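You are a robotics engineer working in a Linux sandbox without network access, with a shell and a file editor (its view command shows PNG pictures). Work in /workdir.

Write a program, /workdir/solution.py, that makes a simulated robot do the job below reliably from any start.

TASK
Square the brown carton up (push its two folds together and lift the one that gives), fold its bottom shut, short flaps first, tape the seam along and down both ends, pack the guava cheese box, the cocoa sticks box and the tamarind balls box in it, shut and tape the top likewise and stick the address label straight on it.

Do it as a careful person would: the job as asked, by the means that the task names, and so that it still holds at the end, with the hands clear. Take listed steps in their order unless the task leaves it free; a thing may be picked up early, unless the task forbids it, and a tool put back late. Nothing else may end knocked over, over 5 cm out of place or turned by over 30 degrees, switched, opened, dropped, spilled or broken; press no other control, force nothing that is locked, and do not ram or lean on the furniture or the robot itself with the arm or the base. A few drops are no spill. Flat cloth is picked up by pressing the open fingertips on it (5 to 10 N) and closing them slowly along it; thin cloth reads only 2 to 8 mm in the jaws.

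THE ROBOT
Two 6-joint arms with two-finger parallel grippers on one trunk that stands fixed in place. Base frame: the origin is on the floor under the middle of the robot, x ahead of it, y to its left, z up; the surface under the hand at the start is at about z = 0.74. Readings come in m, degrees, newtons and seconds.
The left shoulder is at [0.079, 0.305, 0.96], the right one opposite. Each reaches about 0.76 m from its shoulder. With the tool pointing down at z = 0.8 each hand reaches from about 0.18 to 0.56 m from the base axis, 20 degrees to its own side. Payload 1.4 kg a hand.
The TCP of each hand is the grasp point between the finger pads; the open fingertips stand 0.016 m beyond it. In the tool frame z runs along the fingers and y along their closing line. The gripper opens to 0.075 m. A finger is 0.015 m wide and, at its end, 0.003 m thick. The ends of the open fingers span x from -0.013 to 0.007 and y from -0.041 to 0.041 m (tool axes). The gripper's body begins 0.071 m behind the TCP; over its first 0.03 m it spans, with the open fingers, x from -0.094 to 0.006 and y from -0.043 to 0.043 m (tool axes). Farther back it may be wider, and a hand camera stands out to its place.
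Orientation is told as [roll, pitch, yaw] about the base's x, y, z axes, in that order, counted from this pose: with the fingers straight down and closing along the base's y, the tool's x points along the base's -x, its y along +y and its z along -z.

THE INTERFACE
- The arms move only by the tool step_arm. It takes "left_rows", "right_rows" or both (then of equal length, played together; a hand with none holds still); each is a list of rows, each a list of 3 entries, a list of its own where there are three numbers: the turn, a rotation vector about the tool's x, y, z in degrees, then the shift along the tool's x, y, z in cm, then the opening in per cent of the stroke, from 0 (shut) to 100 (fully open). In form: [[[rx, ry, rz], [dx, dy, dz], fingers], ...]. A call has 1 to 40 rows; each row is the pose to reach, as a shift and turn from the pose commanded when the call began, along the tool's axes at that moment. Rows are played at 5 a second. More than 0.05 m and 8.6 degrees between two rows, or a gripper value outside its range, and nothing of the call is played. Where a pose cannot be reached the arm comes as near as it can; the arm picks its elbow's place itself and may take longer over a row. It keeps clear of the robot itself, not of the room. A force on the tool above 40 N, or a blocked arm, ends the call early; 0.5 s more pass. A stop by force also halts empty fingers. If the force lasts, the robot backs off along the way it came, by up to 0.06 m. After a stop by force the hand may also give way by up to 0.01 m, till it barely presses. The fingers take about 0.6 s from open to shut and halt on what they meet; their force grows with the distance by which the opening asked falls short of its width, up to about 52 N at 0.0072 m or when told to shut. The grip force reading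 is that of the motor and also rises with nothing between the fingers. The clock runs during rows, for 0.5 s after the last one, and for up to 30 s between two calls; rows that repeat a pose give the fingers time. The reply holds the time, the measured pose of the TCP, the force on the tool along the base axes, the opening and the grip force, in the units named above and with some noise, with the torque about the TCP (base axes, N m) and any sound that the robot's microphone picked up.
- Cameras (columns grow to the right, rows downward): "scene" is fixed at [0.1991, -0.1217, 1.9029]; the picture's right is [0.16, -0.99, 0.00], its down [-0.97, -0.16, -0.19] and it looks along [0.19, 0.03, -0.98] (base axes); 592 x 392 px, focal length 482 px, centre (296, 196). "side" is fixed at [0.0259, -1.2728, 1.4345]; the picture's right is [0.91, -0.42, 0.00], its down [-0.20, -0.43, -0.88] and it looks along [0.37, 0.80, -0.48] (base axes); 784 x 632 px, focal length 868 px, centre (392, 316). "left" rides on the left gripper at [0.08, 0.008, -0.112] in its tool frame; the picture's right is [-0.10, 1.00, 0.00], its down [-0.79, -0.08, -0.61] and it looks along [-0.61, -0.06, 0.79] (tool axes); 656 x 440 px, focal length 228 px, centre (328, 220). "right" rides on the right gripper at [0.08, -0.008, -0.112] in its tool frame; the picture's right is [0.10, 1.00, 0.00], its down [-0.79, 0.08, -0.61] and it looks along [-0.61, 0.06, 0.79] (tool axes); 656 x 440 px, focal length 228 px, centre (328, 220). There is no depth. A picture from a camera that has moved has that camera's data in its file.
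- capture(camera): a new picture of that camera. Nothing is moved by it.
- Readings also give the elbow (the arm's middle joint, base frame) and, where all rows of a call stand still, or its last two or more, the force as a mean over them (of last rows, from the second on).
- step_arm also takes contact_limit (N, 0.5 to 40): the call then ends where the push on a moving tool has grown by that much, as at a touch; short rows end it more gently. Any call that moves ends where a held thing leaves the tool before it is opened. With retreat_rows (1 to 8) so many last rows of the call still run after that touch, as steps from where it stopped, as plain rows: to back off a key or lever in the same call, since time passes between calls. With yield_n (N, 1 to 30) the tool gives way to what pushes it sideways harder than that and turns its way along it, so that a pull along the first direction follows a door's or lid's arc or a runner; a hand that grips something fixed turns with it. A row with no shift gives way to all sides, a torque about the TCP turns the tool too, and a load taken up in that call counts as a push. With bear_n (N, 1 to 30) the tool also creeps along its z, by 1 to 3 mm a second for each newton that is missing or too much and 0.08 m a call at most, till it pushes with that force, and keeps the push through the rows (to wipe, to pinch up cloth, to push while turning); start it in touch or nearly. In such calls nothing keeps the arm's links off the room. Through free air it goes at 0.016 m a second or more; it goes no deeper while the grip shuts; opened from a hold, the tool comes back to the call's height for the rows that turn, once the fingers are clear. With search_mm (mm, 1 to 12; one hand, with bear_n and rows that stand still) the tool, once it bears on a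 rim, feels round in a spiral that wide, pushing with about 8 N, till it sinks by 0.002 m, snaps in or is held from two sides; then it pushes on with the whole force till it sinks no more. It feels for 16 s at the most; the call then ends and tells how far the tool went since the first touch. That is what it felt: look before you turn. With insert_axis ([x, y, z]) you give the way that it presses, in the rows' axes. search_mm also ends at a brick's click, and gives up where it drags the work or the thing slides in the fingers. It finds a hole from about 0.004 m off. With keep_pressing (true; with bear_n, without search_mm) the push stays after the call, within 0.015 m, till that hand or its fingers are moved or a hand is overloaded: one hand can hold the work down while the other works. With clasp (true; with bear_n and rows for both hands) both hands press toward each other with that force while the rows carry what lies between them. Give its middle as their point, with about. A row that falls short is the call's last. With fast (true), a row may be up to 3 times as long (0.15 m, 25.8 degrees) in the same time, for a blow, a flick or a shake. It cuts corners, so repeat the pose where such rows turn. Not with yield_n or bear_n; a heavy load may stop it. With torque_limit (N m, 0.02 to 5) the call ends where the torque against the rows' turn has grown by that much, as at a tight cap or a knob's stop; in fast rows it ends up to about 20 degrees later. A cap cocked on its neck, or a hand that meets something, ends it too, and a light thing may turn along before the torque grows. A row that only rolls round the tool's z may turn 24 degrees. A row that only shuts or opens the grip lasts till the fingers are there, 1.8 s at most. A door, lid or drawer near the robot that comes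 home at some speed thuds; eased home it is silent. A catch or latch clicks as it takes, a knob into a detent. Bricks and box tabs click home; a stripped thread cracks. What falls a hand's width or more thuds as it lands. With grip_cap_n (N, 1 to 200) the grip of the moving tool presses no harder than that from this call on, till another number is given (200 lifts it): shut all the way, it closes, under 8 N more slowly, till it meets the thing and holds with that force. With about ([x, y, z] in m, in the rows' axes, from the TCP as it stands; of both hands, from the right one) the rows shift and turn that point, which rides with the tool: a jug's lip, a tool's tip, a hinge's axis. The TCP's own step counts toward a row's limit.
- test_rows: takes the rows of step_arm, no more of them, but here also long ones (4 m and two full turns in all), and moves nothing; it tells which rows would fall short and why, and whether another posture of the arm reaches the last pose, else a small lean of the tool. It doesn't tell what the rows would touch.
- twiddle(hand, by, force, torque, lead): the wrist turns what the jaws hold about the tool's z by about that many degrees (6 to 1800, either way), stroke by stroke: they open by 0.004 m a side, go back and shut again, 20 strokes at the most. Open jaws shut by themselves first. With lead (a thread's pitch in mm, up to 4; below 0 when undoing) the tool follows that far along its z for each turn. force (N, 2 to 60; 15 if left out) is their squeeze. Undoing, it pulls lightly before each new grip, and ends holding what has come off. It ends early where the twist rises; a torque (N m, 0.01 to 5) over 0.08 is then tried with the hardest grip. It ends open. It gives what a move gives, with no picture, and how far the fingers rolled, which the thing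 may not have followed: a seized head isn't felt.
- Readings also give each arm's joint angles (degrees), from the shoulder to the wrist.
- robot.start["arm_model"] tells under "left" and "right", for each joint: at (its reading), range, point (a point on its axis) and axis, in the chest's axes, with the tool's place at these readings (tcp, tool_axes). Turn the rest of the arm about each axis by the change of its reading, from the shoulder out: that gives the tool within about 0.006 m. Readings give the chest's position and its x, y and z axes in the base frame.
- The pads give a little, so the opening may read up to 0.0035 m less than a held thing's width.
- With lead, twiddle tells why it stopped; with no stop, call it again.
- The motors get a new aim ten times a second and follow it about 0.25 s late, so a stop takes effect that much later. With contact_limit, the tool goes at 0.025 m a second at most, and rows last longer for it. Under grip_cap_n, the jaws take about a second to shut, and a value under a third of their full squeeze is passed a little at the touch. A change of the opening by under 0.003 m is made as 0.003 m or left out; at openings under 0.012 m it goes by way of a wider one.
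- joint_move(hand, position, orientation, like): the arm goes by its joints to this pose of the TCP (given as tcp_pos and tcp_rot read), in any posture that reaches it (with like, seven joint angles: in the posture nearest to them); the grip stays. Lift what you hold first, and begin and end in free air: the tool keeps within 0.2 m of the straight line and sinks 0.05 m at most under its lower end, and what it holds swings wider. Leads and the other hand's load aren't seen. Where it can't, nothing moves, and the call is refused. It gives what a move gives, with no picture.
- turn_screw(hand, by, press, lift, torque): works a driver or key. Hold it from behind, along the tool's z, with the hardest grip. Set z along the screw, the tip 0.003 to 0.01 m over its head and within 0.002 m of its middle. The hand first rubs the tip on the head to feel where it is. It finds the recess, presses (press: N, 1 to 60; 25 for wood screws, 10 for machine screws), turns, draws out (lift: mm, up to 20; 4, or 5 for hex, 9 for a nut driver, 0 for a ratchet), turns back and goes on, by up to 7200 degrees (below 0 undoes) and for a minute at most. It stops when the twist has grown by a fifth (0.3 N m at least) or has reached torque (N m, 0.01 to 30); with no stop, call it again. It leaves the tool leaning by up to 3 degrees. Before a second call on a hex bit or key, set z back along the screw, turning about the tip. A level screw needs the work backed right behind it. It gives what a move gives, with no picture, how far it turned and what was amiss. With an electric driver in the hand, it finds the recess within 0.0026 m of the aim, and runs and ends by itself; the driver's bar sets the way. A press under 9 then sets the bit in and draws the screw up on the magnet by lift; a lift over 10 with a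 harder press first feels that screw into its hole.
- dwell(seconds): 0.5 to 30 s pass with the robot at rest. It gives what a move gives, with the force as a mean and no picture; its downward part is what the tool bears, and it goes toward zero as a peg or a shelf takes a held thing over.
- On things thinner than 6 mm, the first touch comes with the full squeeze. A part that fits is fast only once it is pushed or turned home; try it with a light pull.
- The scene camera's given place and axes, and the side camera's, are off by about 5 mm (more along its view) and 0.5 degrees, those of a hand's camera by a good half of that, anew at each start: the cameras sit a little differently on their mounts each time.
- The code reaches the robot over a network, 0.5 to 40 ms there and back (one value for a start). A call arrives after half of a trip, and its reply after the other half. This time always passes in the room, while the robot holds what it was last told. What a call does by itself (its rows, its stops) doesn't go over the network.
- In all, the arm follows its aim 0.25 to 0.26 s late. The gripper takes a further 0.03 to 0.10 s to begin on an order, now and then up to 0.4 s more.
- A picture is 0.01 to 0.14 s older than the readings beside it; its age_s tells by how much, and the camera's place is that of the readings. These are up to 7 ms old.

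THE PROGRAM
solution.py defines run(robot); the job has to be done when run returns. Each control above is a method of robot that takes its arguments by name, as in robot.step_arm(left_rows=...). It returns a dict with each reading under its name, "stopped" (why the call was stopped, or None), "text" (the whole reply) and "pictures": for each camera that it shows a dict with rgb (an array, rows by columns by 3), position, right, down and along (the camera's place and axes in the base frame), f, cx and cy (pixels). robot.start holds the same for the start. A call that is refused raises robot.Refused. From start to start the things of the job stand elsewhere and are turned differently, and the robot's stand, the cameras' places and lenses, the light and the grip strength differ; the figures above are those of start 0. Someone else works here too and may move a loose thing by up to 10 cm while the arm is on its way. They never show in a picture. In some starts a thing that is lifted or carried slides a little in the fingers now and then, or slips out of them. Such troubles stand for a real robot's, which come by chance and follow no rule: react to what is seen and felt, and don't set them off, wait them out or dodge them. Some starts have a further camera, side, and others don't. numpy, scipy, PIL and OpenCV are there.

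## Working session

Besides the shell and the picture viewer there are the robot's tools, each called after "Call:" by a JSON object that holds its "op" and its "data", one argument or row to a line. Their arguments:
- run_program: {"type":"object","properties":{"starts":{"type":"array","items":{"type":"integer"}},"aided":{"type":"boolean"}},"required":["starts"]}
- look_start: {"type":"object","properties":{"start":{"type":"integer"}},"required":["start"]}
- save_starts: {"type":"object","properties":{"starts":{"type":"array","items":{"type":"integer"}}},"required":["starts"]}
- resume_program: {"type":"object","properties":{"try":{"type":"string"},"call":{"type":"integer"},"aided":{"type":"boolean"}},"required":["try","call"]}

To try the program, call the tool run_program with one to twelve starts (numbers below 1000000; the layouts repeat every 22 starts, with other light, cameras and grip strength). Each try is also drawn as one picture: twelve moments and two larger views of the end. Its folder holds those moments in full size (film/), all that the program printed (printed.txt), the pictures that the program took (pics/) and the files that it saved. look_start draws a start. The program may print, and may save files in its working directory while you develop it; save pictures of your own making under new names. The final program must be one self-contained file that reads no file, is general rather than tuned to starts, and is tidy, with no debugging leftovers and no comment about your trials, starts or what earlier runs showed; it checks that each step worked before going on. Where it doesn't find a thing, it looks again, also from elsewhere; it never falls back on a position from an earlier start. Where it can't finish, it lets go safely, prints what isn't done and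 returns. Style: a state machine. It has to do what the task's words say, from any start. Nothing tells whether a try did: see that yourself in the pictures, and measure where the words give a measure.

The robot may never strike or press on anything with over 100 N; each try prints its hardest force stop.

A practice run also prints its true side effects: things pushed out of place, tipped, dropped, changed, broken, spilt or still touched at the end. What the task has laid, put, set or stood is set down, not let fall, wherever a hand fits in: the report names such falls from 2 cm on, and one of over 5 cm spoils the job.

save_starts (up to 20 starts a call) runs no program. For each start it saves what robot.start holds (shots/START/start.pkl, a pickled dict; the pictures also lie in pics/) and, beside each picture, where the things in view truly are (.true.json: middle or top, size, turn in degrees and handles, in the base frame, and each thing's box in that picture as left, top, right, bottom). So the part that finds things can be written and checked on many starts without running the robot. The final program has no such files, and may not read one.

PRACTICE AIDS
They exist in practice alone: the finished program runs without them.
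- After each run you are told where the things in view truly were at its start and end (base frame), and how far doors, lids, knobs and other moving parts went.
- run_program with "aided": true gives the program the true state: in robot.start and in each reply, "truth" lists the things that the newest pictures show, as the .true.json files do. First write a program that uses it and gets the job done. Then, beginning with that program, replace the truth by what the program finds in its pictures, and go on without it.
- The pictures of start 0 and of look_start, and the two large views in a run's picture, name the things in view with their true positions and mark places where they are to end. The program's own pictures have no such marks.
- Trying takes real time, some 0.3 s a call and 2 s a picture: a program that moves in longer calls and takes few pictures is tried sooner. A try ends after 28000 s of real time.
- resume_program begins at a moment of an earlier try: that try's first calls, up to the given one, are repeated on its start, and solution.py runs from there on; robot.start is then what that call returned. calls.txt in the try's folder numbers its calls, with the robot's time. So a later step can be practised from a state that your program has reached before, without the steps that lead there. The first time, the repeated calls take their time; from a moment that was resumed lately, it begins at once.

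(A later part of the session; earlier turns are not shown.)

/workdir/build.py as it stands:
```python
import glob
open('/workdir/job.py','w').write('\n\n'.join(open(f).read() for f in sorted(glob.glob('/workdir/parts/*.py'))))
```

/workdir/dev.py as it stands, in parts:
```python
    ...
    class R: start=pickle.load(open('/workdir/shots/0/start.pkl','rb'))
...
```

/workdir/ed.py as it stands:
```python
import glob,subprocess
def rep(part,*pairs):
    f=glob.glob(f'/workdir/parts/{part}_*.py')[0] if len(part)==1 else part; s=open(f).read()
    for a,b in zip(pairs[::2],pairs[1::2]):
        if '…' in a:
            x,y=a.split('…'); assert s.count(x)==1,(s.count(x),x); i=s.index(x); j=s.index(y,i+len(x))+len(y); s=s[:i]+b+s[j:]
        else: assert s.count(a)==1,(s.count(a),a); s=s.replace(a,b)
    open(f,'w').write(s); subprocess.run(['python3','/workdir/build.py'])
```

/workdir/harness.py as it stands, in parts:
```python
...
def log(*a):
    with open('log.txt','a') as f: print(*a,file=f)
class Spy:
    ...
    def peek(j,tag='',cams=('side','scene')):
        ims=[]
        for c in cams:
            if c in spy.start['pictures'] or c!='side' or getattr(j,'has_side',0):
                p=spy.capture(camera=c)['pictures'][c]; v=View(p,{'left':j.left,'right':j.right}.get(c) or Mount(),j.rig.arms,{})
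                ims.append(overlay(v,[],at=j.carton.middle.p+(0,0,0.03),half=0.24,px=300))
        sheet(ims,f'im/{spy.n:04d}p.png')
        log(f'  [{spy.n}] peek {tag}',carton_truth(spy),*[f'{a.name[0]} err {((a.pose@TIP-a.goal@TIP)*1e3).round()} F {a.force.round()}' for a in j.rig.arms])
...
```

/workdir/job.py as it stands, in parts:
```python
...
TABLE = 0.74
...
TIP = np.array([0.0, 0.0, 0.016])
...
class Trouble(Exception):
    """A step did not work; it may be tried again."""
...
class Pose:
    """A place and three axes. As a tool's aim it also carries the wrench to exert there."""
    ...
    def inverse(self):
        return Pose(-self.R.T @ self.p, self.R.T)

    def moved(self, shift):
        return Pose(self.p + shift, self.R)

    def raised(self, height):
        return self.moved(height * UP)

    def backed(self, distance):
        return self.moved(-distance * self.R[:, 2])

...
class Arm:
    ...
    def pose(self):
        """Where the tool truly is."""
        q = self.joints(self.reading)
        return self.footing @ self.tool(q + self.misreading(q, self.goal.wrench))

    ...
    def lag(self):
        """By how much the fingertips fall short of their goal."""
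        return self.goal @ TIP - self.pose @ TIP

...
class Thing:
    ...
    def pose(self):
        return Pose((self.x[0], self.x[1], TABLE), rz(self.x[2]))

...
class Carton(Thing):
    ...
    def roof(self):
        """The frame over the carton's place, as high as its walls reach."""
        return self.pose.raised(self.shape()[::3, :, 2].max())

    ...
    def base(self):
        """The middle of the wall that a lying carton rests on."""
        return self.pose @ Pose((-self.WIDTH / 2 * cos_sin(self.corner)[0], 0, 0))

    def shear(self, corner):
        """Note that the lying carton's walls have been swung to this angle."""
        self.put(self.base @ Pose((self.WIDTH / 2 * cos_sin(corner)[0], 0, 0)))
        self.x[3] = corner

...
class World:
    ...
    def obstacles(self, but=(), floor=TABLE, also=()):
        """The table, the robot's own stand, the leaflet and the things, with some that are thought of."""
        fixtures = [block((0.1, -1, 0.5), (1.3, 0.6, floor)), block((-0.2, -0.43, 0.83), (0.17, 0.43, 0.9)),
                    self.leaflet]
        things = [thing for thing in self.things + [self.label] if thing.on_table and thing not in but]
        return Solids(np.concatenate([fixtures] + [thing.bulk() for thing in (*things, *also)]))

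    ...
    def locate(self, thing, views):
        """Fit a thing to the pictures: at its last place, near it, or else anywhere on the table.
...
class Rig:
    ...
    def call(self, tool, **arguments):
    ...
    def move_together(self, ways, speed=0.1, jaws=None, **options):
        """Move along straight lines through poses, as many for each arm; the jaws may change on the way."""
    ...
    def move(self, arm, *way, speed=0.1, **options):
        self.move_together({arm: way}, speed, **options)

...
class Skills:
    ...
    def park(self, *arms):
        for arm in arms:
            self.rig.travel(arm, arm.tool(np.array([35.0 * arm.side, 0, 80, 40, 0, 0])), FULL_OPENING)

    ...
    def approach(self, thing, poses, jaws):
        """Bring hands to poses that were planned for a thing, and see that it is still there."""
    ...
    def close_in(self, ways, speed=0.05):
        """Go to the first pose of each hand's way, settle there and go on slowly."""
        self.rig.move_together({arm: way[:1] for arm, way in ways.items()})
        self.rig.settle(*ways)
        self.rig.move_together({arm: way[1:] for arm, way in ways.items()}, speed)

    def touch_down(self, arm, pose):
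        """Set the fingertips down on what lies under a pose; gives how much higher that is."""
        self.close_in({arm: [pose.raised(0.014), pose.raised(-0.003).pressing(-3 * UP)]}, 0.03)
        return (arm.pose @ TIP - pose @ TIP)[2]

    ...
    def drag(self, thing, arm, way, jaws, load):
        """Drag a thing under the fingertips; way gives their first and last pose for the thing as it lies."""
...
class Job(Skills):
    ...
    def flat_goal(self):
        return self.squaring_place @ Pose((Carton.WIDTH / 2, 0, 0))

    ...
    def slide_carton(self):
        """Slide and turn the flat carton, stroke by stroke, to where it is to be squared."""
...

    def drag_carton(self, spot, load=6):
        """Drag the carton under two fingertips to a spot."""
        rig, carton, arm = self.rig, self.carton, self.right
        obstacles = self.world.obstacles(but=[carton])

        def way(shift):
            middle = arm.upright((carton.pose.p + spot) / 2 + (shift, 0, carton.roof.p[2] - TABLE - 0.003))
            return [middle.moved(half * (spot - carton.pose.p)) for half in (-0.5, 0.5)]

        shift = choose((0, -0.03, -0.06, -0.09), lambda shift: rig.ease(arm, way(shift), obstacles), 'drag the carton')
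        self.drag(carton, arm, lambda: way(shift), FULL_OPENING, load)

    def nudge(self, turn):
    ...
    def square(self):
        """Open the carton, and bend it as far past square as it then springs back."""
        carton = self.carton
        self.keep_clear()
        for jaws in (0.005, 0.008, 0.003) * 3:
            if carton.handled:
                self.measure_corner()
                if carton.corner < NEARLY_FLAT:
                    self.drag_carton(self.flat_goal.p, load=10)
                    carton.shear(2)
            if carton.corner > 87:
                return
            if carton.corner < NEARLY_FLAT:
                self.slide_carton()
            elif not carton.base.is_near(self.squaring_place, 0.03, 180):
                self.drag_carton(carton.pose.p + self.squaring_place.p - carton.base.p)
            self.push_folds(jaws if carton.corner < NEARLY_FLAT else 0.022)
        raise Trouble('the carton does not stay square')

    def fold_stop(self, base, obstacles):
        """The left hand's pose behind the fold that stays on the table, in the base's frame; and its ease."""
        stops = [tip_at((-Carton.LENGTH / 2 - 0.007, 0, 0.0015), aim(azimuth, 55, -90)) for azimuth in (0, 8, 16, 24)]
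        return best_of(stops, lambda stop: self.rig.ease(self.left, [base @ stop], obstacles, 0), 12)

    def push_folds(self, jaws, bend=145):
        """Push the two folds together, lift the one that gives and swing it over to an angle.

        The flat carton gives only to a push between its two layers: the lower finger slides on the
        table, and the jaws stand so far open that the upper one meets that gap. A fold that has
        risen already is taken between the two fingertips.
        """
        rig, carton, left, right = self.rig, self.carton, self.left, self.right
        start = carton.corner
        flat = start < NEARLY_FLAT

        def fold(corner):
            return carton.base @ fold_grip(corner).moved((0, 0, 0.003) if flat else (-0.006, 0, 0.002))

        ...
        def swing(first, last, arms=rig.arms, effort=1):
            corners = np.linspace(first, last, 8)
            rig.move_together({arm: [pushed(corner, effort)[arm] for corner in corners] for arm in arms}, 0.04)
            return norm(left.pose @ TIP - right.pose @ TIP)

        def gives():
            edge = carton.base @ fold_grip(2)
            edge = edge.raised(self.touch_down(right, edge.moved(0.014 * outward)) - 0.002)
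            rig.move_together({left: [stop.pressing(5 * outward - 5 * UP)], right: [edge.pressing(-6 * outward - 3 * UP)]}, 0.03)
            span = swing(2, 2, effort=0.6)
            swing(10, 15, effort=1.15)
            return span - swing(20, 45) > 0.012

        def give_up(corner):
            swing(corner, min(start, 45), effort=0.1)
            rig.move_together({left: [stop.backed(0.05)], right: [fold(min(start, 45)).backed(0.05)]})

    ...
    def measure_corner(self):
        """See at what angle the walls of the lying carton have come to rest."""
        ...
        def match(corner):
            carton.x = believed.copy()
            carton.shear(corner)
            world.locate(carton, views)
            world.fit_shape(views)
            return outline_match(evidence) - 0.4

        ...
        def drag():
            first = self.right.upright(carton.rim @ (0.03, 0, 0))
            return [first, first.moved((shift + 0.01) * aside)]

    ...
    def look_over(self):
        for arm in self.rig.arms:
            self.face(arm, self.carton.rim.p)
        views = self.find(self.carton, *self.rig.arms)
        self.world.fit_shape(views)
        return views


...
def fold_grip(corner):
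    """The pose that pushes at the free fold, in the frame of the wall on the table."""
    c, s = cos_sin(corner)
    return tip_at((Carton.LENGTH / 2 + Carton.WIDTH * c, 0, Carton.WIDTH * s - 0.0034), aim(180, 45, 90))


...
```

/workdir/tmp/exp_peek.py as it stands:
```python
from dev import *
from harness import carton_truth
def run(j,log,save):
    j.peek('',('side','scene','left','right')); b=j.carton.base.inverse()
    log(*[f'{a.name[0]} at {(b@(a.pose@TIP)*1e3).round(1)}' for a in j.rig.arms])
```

Call:
{"op": "run_program", "data": {
  "starts": [27],
  "aided": true
}}

```text
start 27: the program ran to its end; ended at 243 s after 154 calls; force stops 0; side effects: none; picture: runs/132_start27/film.png
truly, at the start (base frame, m): brown carton middle [0.435, -0.235, 0.742], turned -100.0 degrees; guava cheese box middle [0.403, 0.15, 0.756], turned -50.0 degrees; brown carton inside top [0.391, -0.227, 0.813], turned -100.0 degrees; cocoa sticks box middle [0.559, 0.014, 0.758], turned 168.0 degrees; tamarind balls box middle [0.393, 0.037, 0.759], turned 136.0 degrees; address label middle [0.562, 0.139, 0.815], turned -94.0 degrees; brown carton left bottom flap middle [0.361, -0.185, 0.748], turned to 0.0 degrees (shut 90.0, open 0.0); brown carton front bottom flap middle [0.35, -0.219, 0.742], turned to 0.0 degrees (shut 90.0, open 0.0); brown carton left wall middle [0.442, -0.2, 0.748], turned to 2.0 degrees (shut 90.0, open 0.0); brown carton back bottom flap middle [0.325, -0.357, 0.751], turned to 0.0 degrees (shut 90.0, open 0.0); brown carton back wall middle [0.41, -0.372, 0.751], turned to 178.0 degrees (shut 90.0, open 0.0); brown carton left top flap middle [0.523, -0.215, 0.748], turned to 0.0 degrees (shut 90.0, open 0.0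); brown carton right bottom flap middle [0.322, -0.392, 0.744], turned to -0.0 degrees (shut 90.0, open 0.0); brown carton front top flap middle [0.52, -0.25, 0.742], turned to 0.0 degrees (shut 90.0, open 0.0); brown carton right wall middle [0.404, -0.407, 0.744], turned to 2.0 degrees (shut 90.0, open 0.0); brown carton back top flap middle [0.495, -0.388, 0.751], turned to 0.0 degrees (shut 90.0, open 0.0)
truly, at the end (base frame, m): brown carton middle [0.409, -0.161, 0.742], turned -99.0 degrees; guava cheese box middle [0.403, 0.15, 0.756], turned -50.0 degrees; brown carton inside top [0.365, -0.153, 0.813], turned -99.0 degrees; cocoa sticks box middle [0.337, 0.259, 0.758], turned -180.0 degrees; tamarind balls box middle [0.29, 0.136, 0.759], turned 91.0 degrees; address label middle [0.562, 0.139, 0.815], turned -94.0 degrees; brown carton back bottom flap middle [0.325, -0.142, 0.885], turned to 0.0 degrees (shut 90.0, open 0.0); brown carton back wall middle [0.41, -0.156, 0.885], turned to 88.1 degrees (shut 90.0, open 0.0); brown carton right wall middle [0.393, -0.264, 0.814], turned to 91.9 degrees (shut 90.0, open 0.0); brown carton back top flap middle [0.495, -0.17, 0.885], turned to 0.0 degrees (shut 90.0, open 0.0); brown carton left bottom flap middle [0.346, -0.04, 0.814], turned to 0.0 degrees (shut 90.0, open 0.0); brown carton right bottom flap middle [0.311, -0.25, 0.814], turned to -0.0 degrees (shut 90.0, open 0.0); brown carton left wall middle [0.427, -0.053, 0.814], turned to 91.9 degrees (shut 90.0, open 0.0); brown carton right top flap middle [0.474, -0.277, 0.814], turned to -0.0 degrees (shut 90.0, open 0.0); brown carton left top flap middle [0.509, -0.066, 0.814], turned to 0.0 degrees (shut 90.0, open 0.0); brown carton front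 bottom flap middle [0.324, -0.147, 0.742], turned to 0.0 degrees (shut 90.0, open 0.0)
truly, parts that move: brown carton left bottom flap turns from 90 (shut) to 0 (open) degrees: 0 at the start, 0 to 0 on the way, 0 at the end; brown carton front bottom flap turns from 90 (shut) to 0 (open) degrees: 0 at the start, 0 to 0 on the way, 0 at the end; brown carton left wall turns from 90 (shut) to 0 (open) degrees: 2 at the start, 2 to 135 on the way, 91.9 at the end; brown carton back bottom flap turns from 90 (shut) to 0 (open) degrees: 0 at the start, 0 to 0 on the way, 0 at the end; brown carton back wall turns from 90 (shut) to 0 (open) degrees: 178 at the start, 45 to 178 on the way, 88.1 at the end; brown carton left top flap turns from 90 (shut) to 0 (open) degrees: 0 at the start, 0 to 0 on the way, 0 at the end; brown carton right bottom flap turns from 90 (shut) to 0 (open) degrees: -0 at the start, -0 to -0 on the way, -0 at the end; brown carton front top flap turns from 90 (shut) to 0 (open) degrees: 0 at the start, 0 to 0 on the way, 0 at the end
```

```bash
cd /workdir && awk '/square the carton/{f=1} f' runs/132_start27/log.txt | sed -E 's/ +/ /g; s/botLFRB.*( l err|$)/ l err/' | cut -c1-130 | head -50
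```

```text
[102] t=170 square the carton up
 [110] brown 0.97 [ 0.399 -0.223] -99.6 | mid [ 0.401 -0.225 0.746] yaw -100.0 wall 2.0  l err
 swing l lag [-2. 2. 2.] r lag [ 2. -2. 2.]
 [122] peek mid [ 0.402 -0.219 0.746] yaw -100.0 wall 2.3  l err
 swing l lag [-2. 2. 2.] r lag [ 3. -0. 3.]
 [127] peek mid [ 0.401 -0.216 0.762] yaw -100.0 wall 15.0  l err
 swing l lag [-1. 2. 2.] r lag [5. 1. 1.]
 [132] peek mid [ 0.403 -0.197 0.794] yaw -100.0 wall 46.1  l err
 swing l lag [-1. 1. 2.] r lag [ 8. 1. -3.]
 [138] peek mid [ 0.413 -0.143 0.815] yaw -100.0 wall 96.7  l err
 swing l lag [ 0. -1. 3.] r lag [ 12. 3. -21.]
 [146] peek mid [ 0.424 -0.08 0.793] yaw -100.0 wall 135.0  l err
 [154] brown 0.57 [ 0.407 -0.157] -98.8 | mid [ 0.41 -0.158 0.814] yaw -99.0 wall 91.9  l err
 shape 0.86 [ 0.408 -0.157] -99 91 1 -1 -0 -0 -0 -0 1 1
 [154] brown 0.57 [ 0.407 -0.157] -98.8 | mid [ 0.41 -0.158 0.814] yaw -99.0 wall 91.9  l err
 shape 0.86 [ 0.408 -0.157] -99 91 1 -1 -0 -0 -0 -0 1 1
[154] t=243 end, real 257 cpu 52
```

```bash
cd /workdir && awk 'NR>100{printf "%s:%s%s ", $1,$2,substr($4,1,1)}' runs/131_start27/calls.txt; echo; awk 'NR>108&&NR<150{printf "%s:%s%s ", $1,$2,substr($4,1,1)}' runs/132_start27/calls.txt; echo; ls runs/131_start27/pics | grep png | tail -22 | tr '\n' ' '
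```

```text
101:178.2s 102:178.2c 103:178.4c 104:178.6c 105:181.4s 106:184.6s 107:186.1s 108:188.4s 109:188.4c 110:188.5c 111:188.6c 112:190.1s 113:191.0s 114:192.8s 115:194.1s 116:195.0s 117:196.7s 118:198.7s 119:200.0s 120:202.5s 121:206.1s 122:207.0s 123:211.8s 124:213.5s 125:216.3s 126:220.1s 127:224.7s 128:233.2d 129:237.9s 130:242.6s 131:244.7s 132:247.3s 133:247.3c 134:247.4c 135:247.6c 136:272.1s 137:276.4s 138:276.5c 139:281.2s 140:284.6s 141:284.6c 142:284.7c 143:284.8c 144:308.9s 145:312.3s 146:312.3c 147:317.1s 148:320.4s 149:320.4c 150:320.6c 151:320.6c 152:344.1s 153:347.4s 154:347.5c 155:352.1s 156:355.5s 157:355.5c 158:355.7c 159:355.8c 160:378.7s 161:382.1s 
109:180.8c 110:180.9c 111:182.4s 112:183.3s 113:185.0s 114:186.2s 115:187.1s 116:188.8s 117:190.9s 118:192.2s 119:192.2c 120:192.5c 121:192.5c 122:192.6c 123:195.4s 124:195.4c 125:195.7c 126:195.8c 127:195.9c 128:199.7s 129:199.8c 130:200.0c 131:200.1c 132:200.2c 133:201.7s 134:206.4s 135:206.4c 136:206.8c 137:206.8c 138:206.9c 139:209.0s 140:211.8s 141:215.3s 142:219.9s 143:219.9c 144:220.1c 145:220.2c 146:220.2c 147:228.9d 148:233.7s 149:238.3s 
111_right.png 120_scene.png 121_right.png 122_scene.png 128_scene.png 129_left.png 130_right.png 156_scene.png 157_left.png 158_right.png 162_scene.png 165_scene.png 166_left.png 167_right.png 171_scene.png 174_scene.png 175_left.png 176_right.png 180_scene.png 183_scene.png 184_left.png 185_right.png 
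```

```bash
cd /workdir && cat > exp.py <<'E'
from dev import *
from harness import carton_truth
def run(j,log,save):
    j.rig.call('dwell',seconds=0.5); j.peek('',('side','scene','left','right')); b=j.carton.base.inverse()
    log(*[f'{a.name[0]} at {(b@(a.pose@TIP)*1e3).round(1)} {a.opening}' for a in j.rig.arms])
E
cp exp.py tmp/exp_peek.py; EXP=1 ./R 132_start27 102
```

```text
/workdir/runs/132_start27/st/102.pkl
```

Call:
{"op": "resume_program", "data": {
  "try": "131_start27",
  "call": 123,
  "aided": true
}}

```text
start 27: the program ran to its end; ended at 214 s after 5 calls; force stops 0; side effects: parcel right is still touched; parcel left is still touched; picture: runs/133_start27/film.png
truly, at the start (base frame, m): brown carton middle [0.435, -0.235, 0.742], turned -100.0 degrees; guava cheese box middle [0.403, 0.15, 0.756], turned -50.0 degrees; brown carton inside top [0.391, -0.227, 0.813], turned -100.0 degrees; cocoa sticks box middle [0.559, 0.014, 0.758], turned 168.0 degrees; tamarind balls box middle [0.393, 0.037, 0.759], turned 136.0 degrees; address label middle [0.562, 0.139, 0.815], turned -94.0 degrees; brown carton left bottom flap middle [0.361, -0.185, 0.748], turned to 0.0 degrees (shut 90.0, open 0.0); brown carton front bottom flap middle [0.35, -0.219, 0.742], turned to 0.0 degrees (shut 90.0, open 0.0); brown carton left wall middle [0.442, -0.2, 0.748], turned to 2.0 degrees (shut 90.0, open 0.0); brown carton back bottom flap middle [0.325, -0.357, 0.751], turned to 0.0 degrees (shut 90.0, open 0.0); brown carton back wall middle [0.41, -0.372, 0.751], turned to 178.0 degrees (shut 90.0, open 0.0); brown carton left top flap middle [0.523, -0.215, 0.748], turned to 0.0 degrees (shut 90.0, open 0.0); brown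 carton right bottom flap middle [0.322, -0.392, 0.744], turned to -0.0 degrees (shut 90.0, open 0.0); brown carton front top flap middle [0.52, -0.25, 0.742], turned to 0.0 degrees (shut 90.0, open 0.0); brown carton right wall middle [0.404, -0.407, 0.744], turned to 2.0 degrees (shut 90.0, open 0.0); brown carton back top flap middle [0.495, -0.388, 0.751], turned to 0.0 degrees (shut 90.0, open 0.0)
truly, at the end (base frame, m): brown carton middle [0.418, -0.151, 0.768], turned -98.0 degrees; guava cheese box middle [0.403, 0.15, 0.756], turned -50.0 degrees; cocoa sticks box middle [0.335, 0.258, 0.758], turned 180.0 degrees; tamarind balls box middle [0.29, 0.137, 0.759], turned 90.0 degrees; address label middle [0.562, 0.139, 0.815], turned -94.0 degrees; brown carton right wall middle [0.403, -0.258, 0.864], turned to 73.4 degrees (shut 90.0, open 0.0); brown carton left wall middle [0.433, -0.052, 0.816], turned to 73.4 degrees (shut 90.0, open 0.0); brown carton right bottom flap middle [0.321, -0.246, 0.865], turned to -0.0 degrees (shut 90.0, open 0.0); brown carton right top flap middle [0.484, -0.27, 0.863], turned to -0.0 degrees (shut 90.0, open 0.0); brown carton left bottom flap middle [0.352, -0.04, 0.817], turned to 0.0 degrees (shut 90.0, open 0.0); brown carton left top flap middle [0.515, -0.064, 0.815], turned to 0.0 degrees (shut 90.0, open 0.0); brown carton back wall middle [0.419, -0.159, 0.912], turned to 106.6 degrees (shut 90.0, open 0.0); brown carton front bottom flap middle [0.332, -0.138, 0.77], turned to 0.0 degrees (shut 90.0, open 0.0); brown carton front top flap middle [0.503, -0.164, 0.767], turned to 0.0 degrees (shut 90.0, open 0.0); brown carton back bottom flap middle [0.333, -0.146, 0.913], turned to 0.0 degrees (shut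 90.0, open 0.0); brown carton back top flap middle [0.504, -0.172, 0.91], turned to 0.0 degrees (shut 90.0, open 0.0)
truly, parts that move: brown carton left bottom flap turns from 90 (shut) to 0 (open) degrees: 0 at the start, 0 to 0 on the way, 0 at the end; brown carton front bottom flap turns from 90 (shut) to 0 (open) degrees: 0 at the start, 0 to 0 on the way, 0 at the end; brown carton left wall turns from 90 (shut) to 0 (open) degrees: 2 at the start, 2 to 85.3 on the way, 73.4 at the end; brown carton back bottom flap turns from 90 (shut) to 0 (open) degrees: 0 at the start, 0 to 0 on the way, 0 at the end; brown carton back wall turns from 90 (shut) to 0 (open) degrees: 178 at the start, 94.7 to 178 on the way, 106.6 at the end; brown carton left top flap turns from 90 (shut) to 0 (open) degrees: 0 at the start, 0 to 0 on the way, 0 at the end; brown carton right bottom flap turns from 90 (shut) to 0 (open) degrees: -0 at the start, -0 to -0 on the way, -0 at the end; brown carton front top flap turns from 90 (shut) to 0 (open) degrees: 0 at the start, 0 to 0 on the way, 0 at the end
```

```bash
cd /workdir && ./G; ./M 133_27:p
```

```text
== runs/133_start27
 [107] peek [.418 -.155 .84] -98.0 w73.4 b 0 0 -0 0 top 0 0 -0 0 l err [-2 -605 -421] F [-5 4 7] r err [1 -41 43] F [4 -3 -0]
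l at [-108.9 -1.6 -1.9] .0 r at [105.4 9.2 122] .0
```

View /workdir/tmp/a.png

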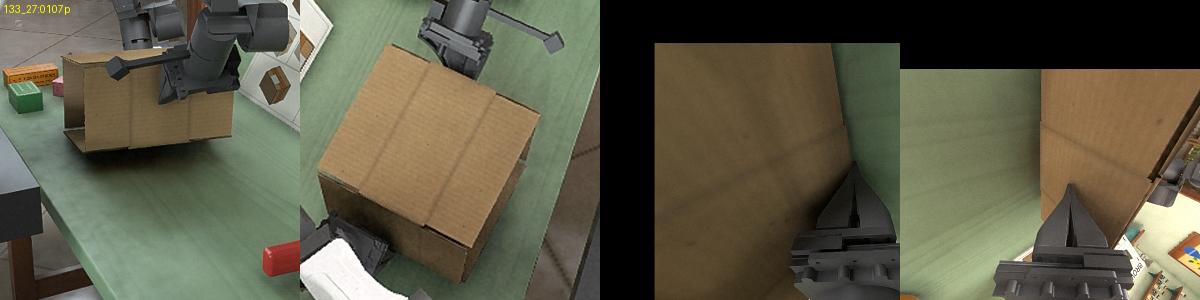

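```bash
cd /workdir && cat > _t.py <<'E'
from ed import rep
rep('h','''            swing(corner, min(start, 45), effort=0.1)…swing(94, bend, [right])
''','''            rig.move(right, *map(fold, np.linspace(corner, 12, 8)), fold(12).moved(0.045 * outward), speed=0.05)
            rig.move_together({arm: [arm.goal.raised(0), arm.goal.backed(0.02).raised(0.02)] for arm in rig.arms})

        stop = self.fold_stop(carton.base, self.world.obstacles([carton], TABLE - 0.1))[0]
        if not stop:
            raise Trouble('the left hand does not reach the fold')
        self.approach(carton, {left: (carton.base @ stop).raised(0.05), right: fold(start).backed(0.05)}, {left: 0, right: jaws})
        stop, outward, carton.handled = carton.base @ stop, carton.base.R[:, 0], True
        self.touch_down(left, stop)
        if not flat:
            self.close_in({right: [fold(start).backed(0.025), fold(start)]})
        elif not gives():
            return give_up(45)
        swing(45 if flat else start, 94)
        if right.lag[2] > 0.007:
            return give_up(94)
        rig.move(left, stop, stop.backed(0.02))
        carton.shear(94)
        self.park(left)
        swing(94, 112, [right])
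        if right.lag[2] > 0.007:
            return give_up(112)
        swing(112, bend, [right])
''','''            carton.shear(corner)
            world.locate(carton, views)
''','''            carton.shear(corner)
            carton.sigma[3] = 15
            world.locate(carton, views)
''')
E
python3 _t.py; cat > exp.py <<'E'
from dev import *
def run(j,log,save):
    rig=j.rig; right=j.right; carton=j.carton
    rig.call('dwell',seconds=0.5)
    for a in rig.arms: a.goal,a.sent,a.in_step,a.jaws=a.pose,a.reading,False,0
    fold=lambda c:carton.base @ fold_grip(c).moved((0, 0, 0.003)); outward=carton.base.R[:,0]
    rig.move(right, *map(fold, np.linspace(94, 12, 8)), fold(12).moved(0.045 * outward), speed=0.05); j.peek()
    rig.move_together({arm: [arm.goal.raised(0), arm.goal.backed(0.02).raised(0.02)] for arm in rig.arms}); j.peek()
    carton.handled=True
    j.square()
E
```

```text
(no output)
```

Call:
{"op": "resume_program", "data": {
  "try": "131_start27",
  "call": 123,
  "aided": true
}}

```text
start 27: the program ran to its end; ended at 293 s after 44 calls; force stops 0; side effects: none; picture: runs/134_start27/film.png
truly, at the start (base frame, m): brown carton middle [0.435, -0.235, 0.742], turned -100.0 degrees; guava cheese box middle [0.403, 0.15, 0.756], turned -50.0 degrees; brown carton inside top [0.391, -0.227, 0.813], turned -100.0 degrees; cocoa sticks box middle [0.559, 0.014, 0.758], turned 168.0 degrees; tamarind balls box middle [0.393, 0.037, 0.759], turned 136.0 degrees; address label middle [0.562, 0.139, 0.815], turned -94.0 degrees; brown carton left bottom flap middle [0.361, -0.185, 0.748], turned to 0.0 degrees (shut 90.0, open 0.0); brown carton front bottom flap middle [0.35, -0.219, 0.742], turned to 0.0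 degrees (shut 90.0, open 0.0); brown carton left wall middle [0.442, -0.2, 0.748], turned to 2.0 degrees (shut 90.0, open 0.0); brown carton back bottom flap middle [0.325, -0.357, 0.751], turned to 0.0 degrees (shut 90.0, open 0.0); brown carton back wall middle [0.41, -0.372, 0.751], turned to 178.0 degrees (shut 90.0, open 0.0); brown carton left top flap middle [0.523, -0.215, 0.748], turned to 0.0 degrees (shut 90.0, open 0.0); brown carton right bottom flap middle [0.322, -0.392, 0.744], turned to -0.0 degrees (shut 90.0, open 0.0); brown carton front top flap middle [0.52, -0.25, 0.742], turned to 0.0 degrees (shut 90.0, open 0.0); brown carton right wall middle [0.404, -0.407, 0.744], turned to 2.0 degrees (shut 90.0, open 0.0); brown carton back top flap middle [0.495, -0.388, 0.751], turned to 0.0 degrees (shut 90.0, open 0.0)
truly, at the end (base frame, m): brown carton middle [0.423, -0.111, 0.742], turned -101.0 degrees; guava cheese box middle [0.403, 0.15, 0.756], turned -50.0 degrees; brown carton inside top [0.379, -0.102, 0.813], turned -101.0 degrees; cocoa sticks box middle [0.335, 0.258, 0.758], turned 180.0 degrees; tamarind balls box middle [0.29, 0.137, 0.759], turned 90.0 degrees; address label middle [0.562, 0.139, 0.815], turned -94.0 degrees; brown carton back bottom flap middle [0.339, -0.09, 0.885], turned to 0.0 degrees (shut 90.0, open 0.0); brown carton back wall middle [0.424, -0.106, 0.885], turned to 88.1 degrees (shut 90.0, open 0.0); brown carton right bottom flap middle [0.322, -0.198, 0.814], turned to -0.0 degrees (shut 90.0, open 0.0); brown carton right wall middle [0.403, -0.213, 0.814], turned to 91.9 degrees (shut 90.0, open 0.0); brown carton back top flap middle [0.509, -0.123, 0.885], turned to 0.0 degrees (shut 90.0,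 open 0.0); brown carton left bottom flap middle [0.363, 0.012, 0.814], turned to 0.0 degrees (shut 90.0, open 0.0); brown carton left wall middle [0.444, -0.004, 0.814], turned to 91.9 degrees (shut 90.0, open 0.0); brown carton right top flap middle [0.484, -0.229, 0.814], turned to -0.0 degrees (shut 90.0, open 0.0); brown carton front bottom flap middle [0.338, -0.094, 0.742], turned to 0.9 degrees (shut 90.0, open 0.0); brown carton left top flap middle [0.525, -0.019, 0.814], turned to 0.0 degrees (shut 90.0, open 0.0)
truly, parts that move: brown carton left bottom flap turns from 90 (shut) to 0 (open) degrees: 0 at the start, 0 to 0 on the way, 0 at the end; brown carton front bottom flap turns from 90 (shut) to 0 (open) degrees: 0 at the start, 0 to 0.9 on the way, 0.9 at the end; brown carton left wall turns from 90 (shut) to 0 (open) degrees: 2 at the start, 2 to 135 on the way, 91.9 at the end; brown carton back bottom flap turns from 90 (shut) to 0 (open) degrees: 0 at the start, 0 to 0 on the way, 0 at the end; brown carton back wall turns from 90 (shut) to 0 (open) degrees: 178 at the start, 45 to 178 on the way, 88.1 at the end; brown carton left top flap turns from 90 (shut) to 0 (open) degrees: 0 at the start, 0 to 0 on the way, 0 at the end; brown carton right bottom flap turns from 90 (shut) to 0 (open) degrees: -0 at the start, -0 to -0 on the way, -0 at the end; brown carton front top flap turns from 90 (shut) to 0 (open) degrees: 0 at the start, 0 to 0 on the way, 0 at the end
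```

```bash
cd /workdir && W=90 ./G
```

```text
== runs/134_start27
 [106] peek [.406 -.209 .784] -99.0 w34.7 b 0 0 -0 0 top 0 0 -0 _ l err [-0 0 0] F [-3 4 7
 [109] peek [.406 -.209 .784] -99.0 w34.7 b 0 0 -0 0 top 0 0 -0 _ l err [-2 -0 -8] F [6 -3
 [119] brown .96 [.404 -.208] -99.2 | [.406 -.209 .784] -99.0 w34.7 b 0 0 -0 0 top 0 0 -0 
 shape .95 [.404 -.208] -99 35 1 -1 -0 -1 -0 -2 0 -0
 [119] brown .96 [.404 -.208] -99.2 | [.406 -.209 .784] -99.0 w34.7 b 0 0 -0 0 top 0 0 -0 
 shape .95 [.404 -.208] -99 35 1 -1 -0 -1 -0 -2 0 -0
 [126] brown .91 [.404 -.209] -99.5 | [.406 -.209 .784] -99.0 w34.7 b 0 0 -0 0 top 0 0 -0 
 swing l lag [-4 -2 1] r lag [3 -2 1]
 swing l lag [0 1 1] r lag [-1 -2 2]
 swing l lag [0 1 0] r lag [7 3 -16]
 [146] brown .86 [.421 -.107] -101.1 | [.423 -.109 .814] -101.0 w91.9 b 0 1 -0 0 top 0 _ -
 shape .87 [.422 -.107] -101 92 0 -2 -1 1 0 -3 -0 1
 [146] brown .86 [.421 -.107] -101.1 | [.423 -.109 .814] -101.0 w91.9 b 0 1 -0 0 top 0 _ -
 shape .87 [.422 -.107] -101 92 0 -2 -1 1 0 -3 -0 1
```

```bash
cd /workdir && cat > _t.py <<'E'
from ed import rep
rep('h','''            if carton.handled:
                self.measure_corner()…raise Trouble('the carton does not stay square')
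''','''            if carton.handled:
                self.measure_corner()
                self.bring_back()
            if carton.corner > 87:
                return
            if carton.corner < NEARLY_FLAT:
                self.slide_carton()
            self.push_folds(jaws if carton.corner < NEARLY_FLAT else 0.022)
        raise Trouble('the carton does not stay square')

    def bring_back(self):
        """Bring the lying carton back to where it is squared; one that has hardly opened is pressed flat."""
        carton, left = self.carton, self.left
        way = (carton.base.inverse() @ self.squaring_place.p)[0]
        if carton.corner < NEARLY_FLAT:
            self.drag_carton(self.flat_goal.p)
        elif way > 0.03:
            stop = self.stop_fold({}, 0).moved(way * carton.base.R[:, 0])
            self.rig.move(left, stop, stop.backed(0.05), speed=0.05)
            carton.put(carton.pose @ Pose((way, 0, 0)))
            self.look_over()

    def stop_fold(self, other_hand, jaws):
        """Set the left fingertips down behind the fold, while the other hand may wait at a pose."""
        carton, left = self.carton, self.left
        stop = self.fold_stop(carton.base, self.world.obstacles([carton], TABLE - 0.1))[0]
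        if not stop:
            raise Trouble('the left hand does not reach the fold')
        self.approach(carton, {left: (carton.base @ stop).backed(0.05), **other_hand}, {left: 0, self.right: jaws})
        self.touch_down(left, carton.base @ stop)
        return carton.base @ stop
''','''        stop = self.fold_stop(carton.base, self.world.obstacles([carton], TABLE - 0.1))[0]
        if not stop:
            raise Trouble('the left hand does not reach the fold')
        self.approach(carton, {left: (carton.base @ stop).raised(0.05), right…self.touch_down(left, stop)
''','''        stop = self.stop_fold({right: fold(start).backed(0.05)}, jaws)
        outward, carton.handled = carton.base.R[:, 0], True
''','''    def drag_carton(self, spot, load=6):
        """Drag the carton under''','''    def drag_carton(self, spot):
        """Drag the flat carton under''','carton.roof.p[2] - TABLE - 0.003))','0.009))',
'''        self.drag(carton, arm, lambda: way(shift), FULL_OPENING, load)
''','''        carton.shear(2)
        self.drag(carton, arm, lambda: way(shift), FULL_OPENING, 6)
''','{left: (carton.base @ stop).backed(0.05), **other_hand}','{left: (carton.base @ stop).backed(0.01).raised(0.04), **other_hand}')
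E
python3 _t.py; tail -1 runs/134_start27/calls.txt; ls runs/134_start27/st; echo 'def run(j,log,save):
    j.bring_back(); j.stand_up()' > exp.py; EXP=1 ./R 134_start27 146
```

```text
167 292.8 s capture
146.pkl
/workdir/runs/134_start27/st/146.pkl
```

Call:
{"op": "resume_program", "data": {
  "try": "134_start27",
  "call": 167,
  "aided": true
}}

```text
start 27: the program ran to its end; ended at 352 s after 34 calls; force stops 0; side effects: none; picture: runs/135_start27/film.png
truly, at the start (base frame, m): brown carton middle [0.435, -0.235, 0.742], turned -100.0 degrees; guava cheese box middle [0.403, 0.15, 0.756], turned -50.0 degrees; brown carton inside top [0.391, -0.227, 0.813], turned -100.0 degrees; cocoa sticks box middle [0.559, 0.014, 0.758], turned 168.0 degrees; tamarind balls box middle [0.393, 0.037, 0.759], turned 136.0 degrees; address label middle [0.562, 0.139, 0.815], turned -94.0 degrees; brown carton left bottom flap middle [0.361, -0.185, 0.748], turned to 0.0 degrees (shut 90.0, open 0.0); brown carton front bottom flap middle [0.35, -0.219, 0.742], turned to 0.0 degrees (shut 90.0, open 0.0); brown carton left wall middle [0.442, -0.2, 0.748], turned to 2.0 degrees (shut 90.0, open 0.0); brown carton back bottom flap middle [0.325, -0.357, 0.751], turned to 0.0 degrees (shut 90.0, open 0.0); brown carton back wall middle [0.41, -0.372, 0.751], turned to 178.0 degrees (shut 90.0, open 0.0); brown carton left top flap middle [0.523, -0.215, 0.748], turned to 0.0 degrees (shut 90.0, open 0.0); brown carton right bottom flap middle [0.322, -0.392, 0.744], turned to -0.0 degrees (shut 90.0, open 0.0); brown carton front top flap middle [0.52, -0.25, 0.742], turned to 0.0 degrees (shut 90.0, open 0.0); brown carton right wall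 middle [0.404, -0.407, 0.744], turned to 2.0 degrees (shut 90.0, open 0.0); brown carton back top flap middle [0.495, -0.388, 0.751], turned to 0.0 degrees (shut 90.0, open 0.0)
truly, at the end (base frame, m): brown carton middle [0.358, -0.121, 0.861], turned -90.0 degrees; guava cheese box middle [0.403, 0.15, 0.756], turned -50.0 degrees; brown carton inside top [0.43, -0.121, 0.906], turned -90.0 degrees; cocoa sticks box middle [0.335, 0.258, 0.758], turned 180.0 degrees; tamarind balls box middle [0.29, 0.137, 0.759], turned 90.0 degrees; address label middle [0.562, 0.139, 0.815], turned -94.0 degrees; brown carton left bottom flap middle [0.43, -0.014, 0.944], turned to 0.0 degrees (shut 90.0, open 0.0); brown carton front bottom flap middle [0.359, -0.121, 0.948], turned to 0.8 degrees (shut 90.0, open 0.0); brown carton right bottom flap middle [0.43, -0.228, 0.944], turned to -0.0 degrees (shut 90.0, open 0.0); brown carton left wall middle [0.43, -0.014, 0.861], turned to 89.8 degrees (shut 90.0, open 0.0); brown carton back bottom flap middle [0.502, -0.121, 0.948], turned to -0.9 degrees (shut 90.0, open 0.0); brown carton right wall middle [0.43, -0.228, 0.861], turned to 89.8 degrees (shut 90.0, open 0.0); brown carton back wall middle [0.502, -0.121, 0.861], turned to 90.2 degrees (shut 90.0, open 0.0); brown carton left top flap middle [0.43, -0.014, 0.779], turned to -0.0 degrees (shut 90.0, open 0.0); brown carton front top flap middle [0.359, -0.121, 0.775], turned to 1.0 degrees (shut 90.0, open 0.0); brown carton right top flap middle [0.43, -0.228, 0.779], turned to 0.0 degrees (shut 90.0, open 0.0)
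truly, parts that move: brown carton left bottom flap turns from 90 (shut) to 0 (open) degrees: 0 at the start, 0 to 0 on the way, 0 at the end; brown carton front bottom flap turns from 90 (shut) to 0 (open) degrees: 0 at the start, 0 to 0.9 on the way, 0.8 at the end; brown carton left wall turns from 90 (shut) to 0 (open) degrees: 2 at the start, 2 to 135 on the way, 89.8 at the end; brown carton back bottom flap turns from 90 (shut) to 0 (open) degrees: 0 at the start, -3.4 to 0 on the way, -0.9 at the end; brown carton back wall turns from 90 (shut) to 0 (open) degrees: 178 at the start, 45 to 178 on the way, 90.2 at the end; brown carton left top flap turns from 90 (shut) to 0 (open) degrees: 0 at the start, 0 to 0 on the way, -0 at the end; brown carton right bottom flap turns from 90 (shut) to 0 (open) degrees: -0 at the start, -0 to -0 on the way, -0 at the end; brown carton front top flap turns from 90 (shut) to 0 (open) degrees: 0 at the start, 0 to 1 on the way, 1 at the end
```

```bash
cd /workdir && W=90 ./G; echo '{"fails":4}' > cfg.json; cat T
```

```text
== runs/135_start27
 [150] brown .75 [.423 -.108] -101.3 | [.423 -.109 .814] -101.0 w91.9 b 0 1 -0 0 top 0 _ -
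 [160] brown .62 [.413 -.152] -99.2 | [.416 -.149 .813] -100.0 w87.9 b 0 1 -0 0 top 0 _ -0
 shape .91 [.414 -.149] -99 88 -0 -1 -1 -1 0 -4 -0 -0
 [166] brown .95 [.415 -.149] -99.6 | [.416 -.149 .813] -100.0 w87.9 b 0 1 -0 0 top 0 _ -0
 [180] brown .75 [.429 -.117] -90.1 | [.43 -.121 .862] -90.0 w89.8 b 0 1 -0 -1 top -0 1 0 
 shape .81 [.428 -.117] -90 88 -2 1 -0 -1 1 -1 -1 1
#!/bin/bash
# summary of the last run: troubles with context, and the end
r=$(ls runs | tail -1 | cut -d_ -f1); for d in runs/${1:-$r}_start${S:-*}; do s=${d#*start}; S=$s N=999 W=330 ./G ${1:-$r} | sed -E "s/'(move|stepwise|move_together|play):[0-9]+',? ?//g; s/'//g; s/; the commanded pose is now the measured one//; s/ \(the readings are from after the stop\)//" > tmp/log; echo "== $s: $(tail -2 tmp/log | cut -c1-40 | tr '\n' ' ')"; grep -E "has moved|LOST|reach,|stopped in|thud" tmp/log | grep -v -E "TROUBLE|While" | cut -c1-150 | head -${H:-4}; grep -B${B:-4} -m1 TROUBLE tmp/log | grep -vE "LOST|^ \[[0-9]+\] stopped"; grep TROUBLE tmp/log | tail -n +2 | cut -c1-160; grep -A12 Traceback tmp/log | tail -5; done
```

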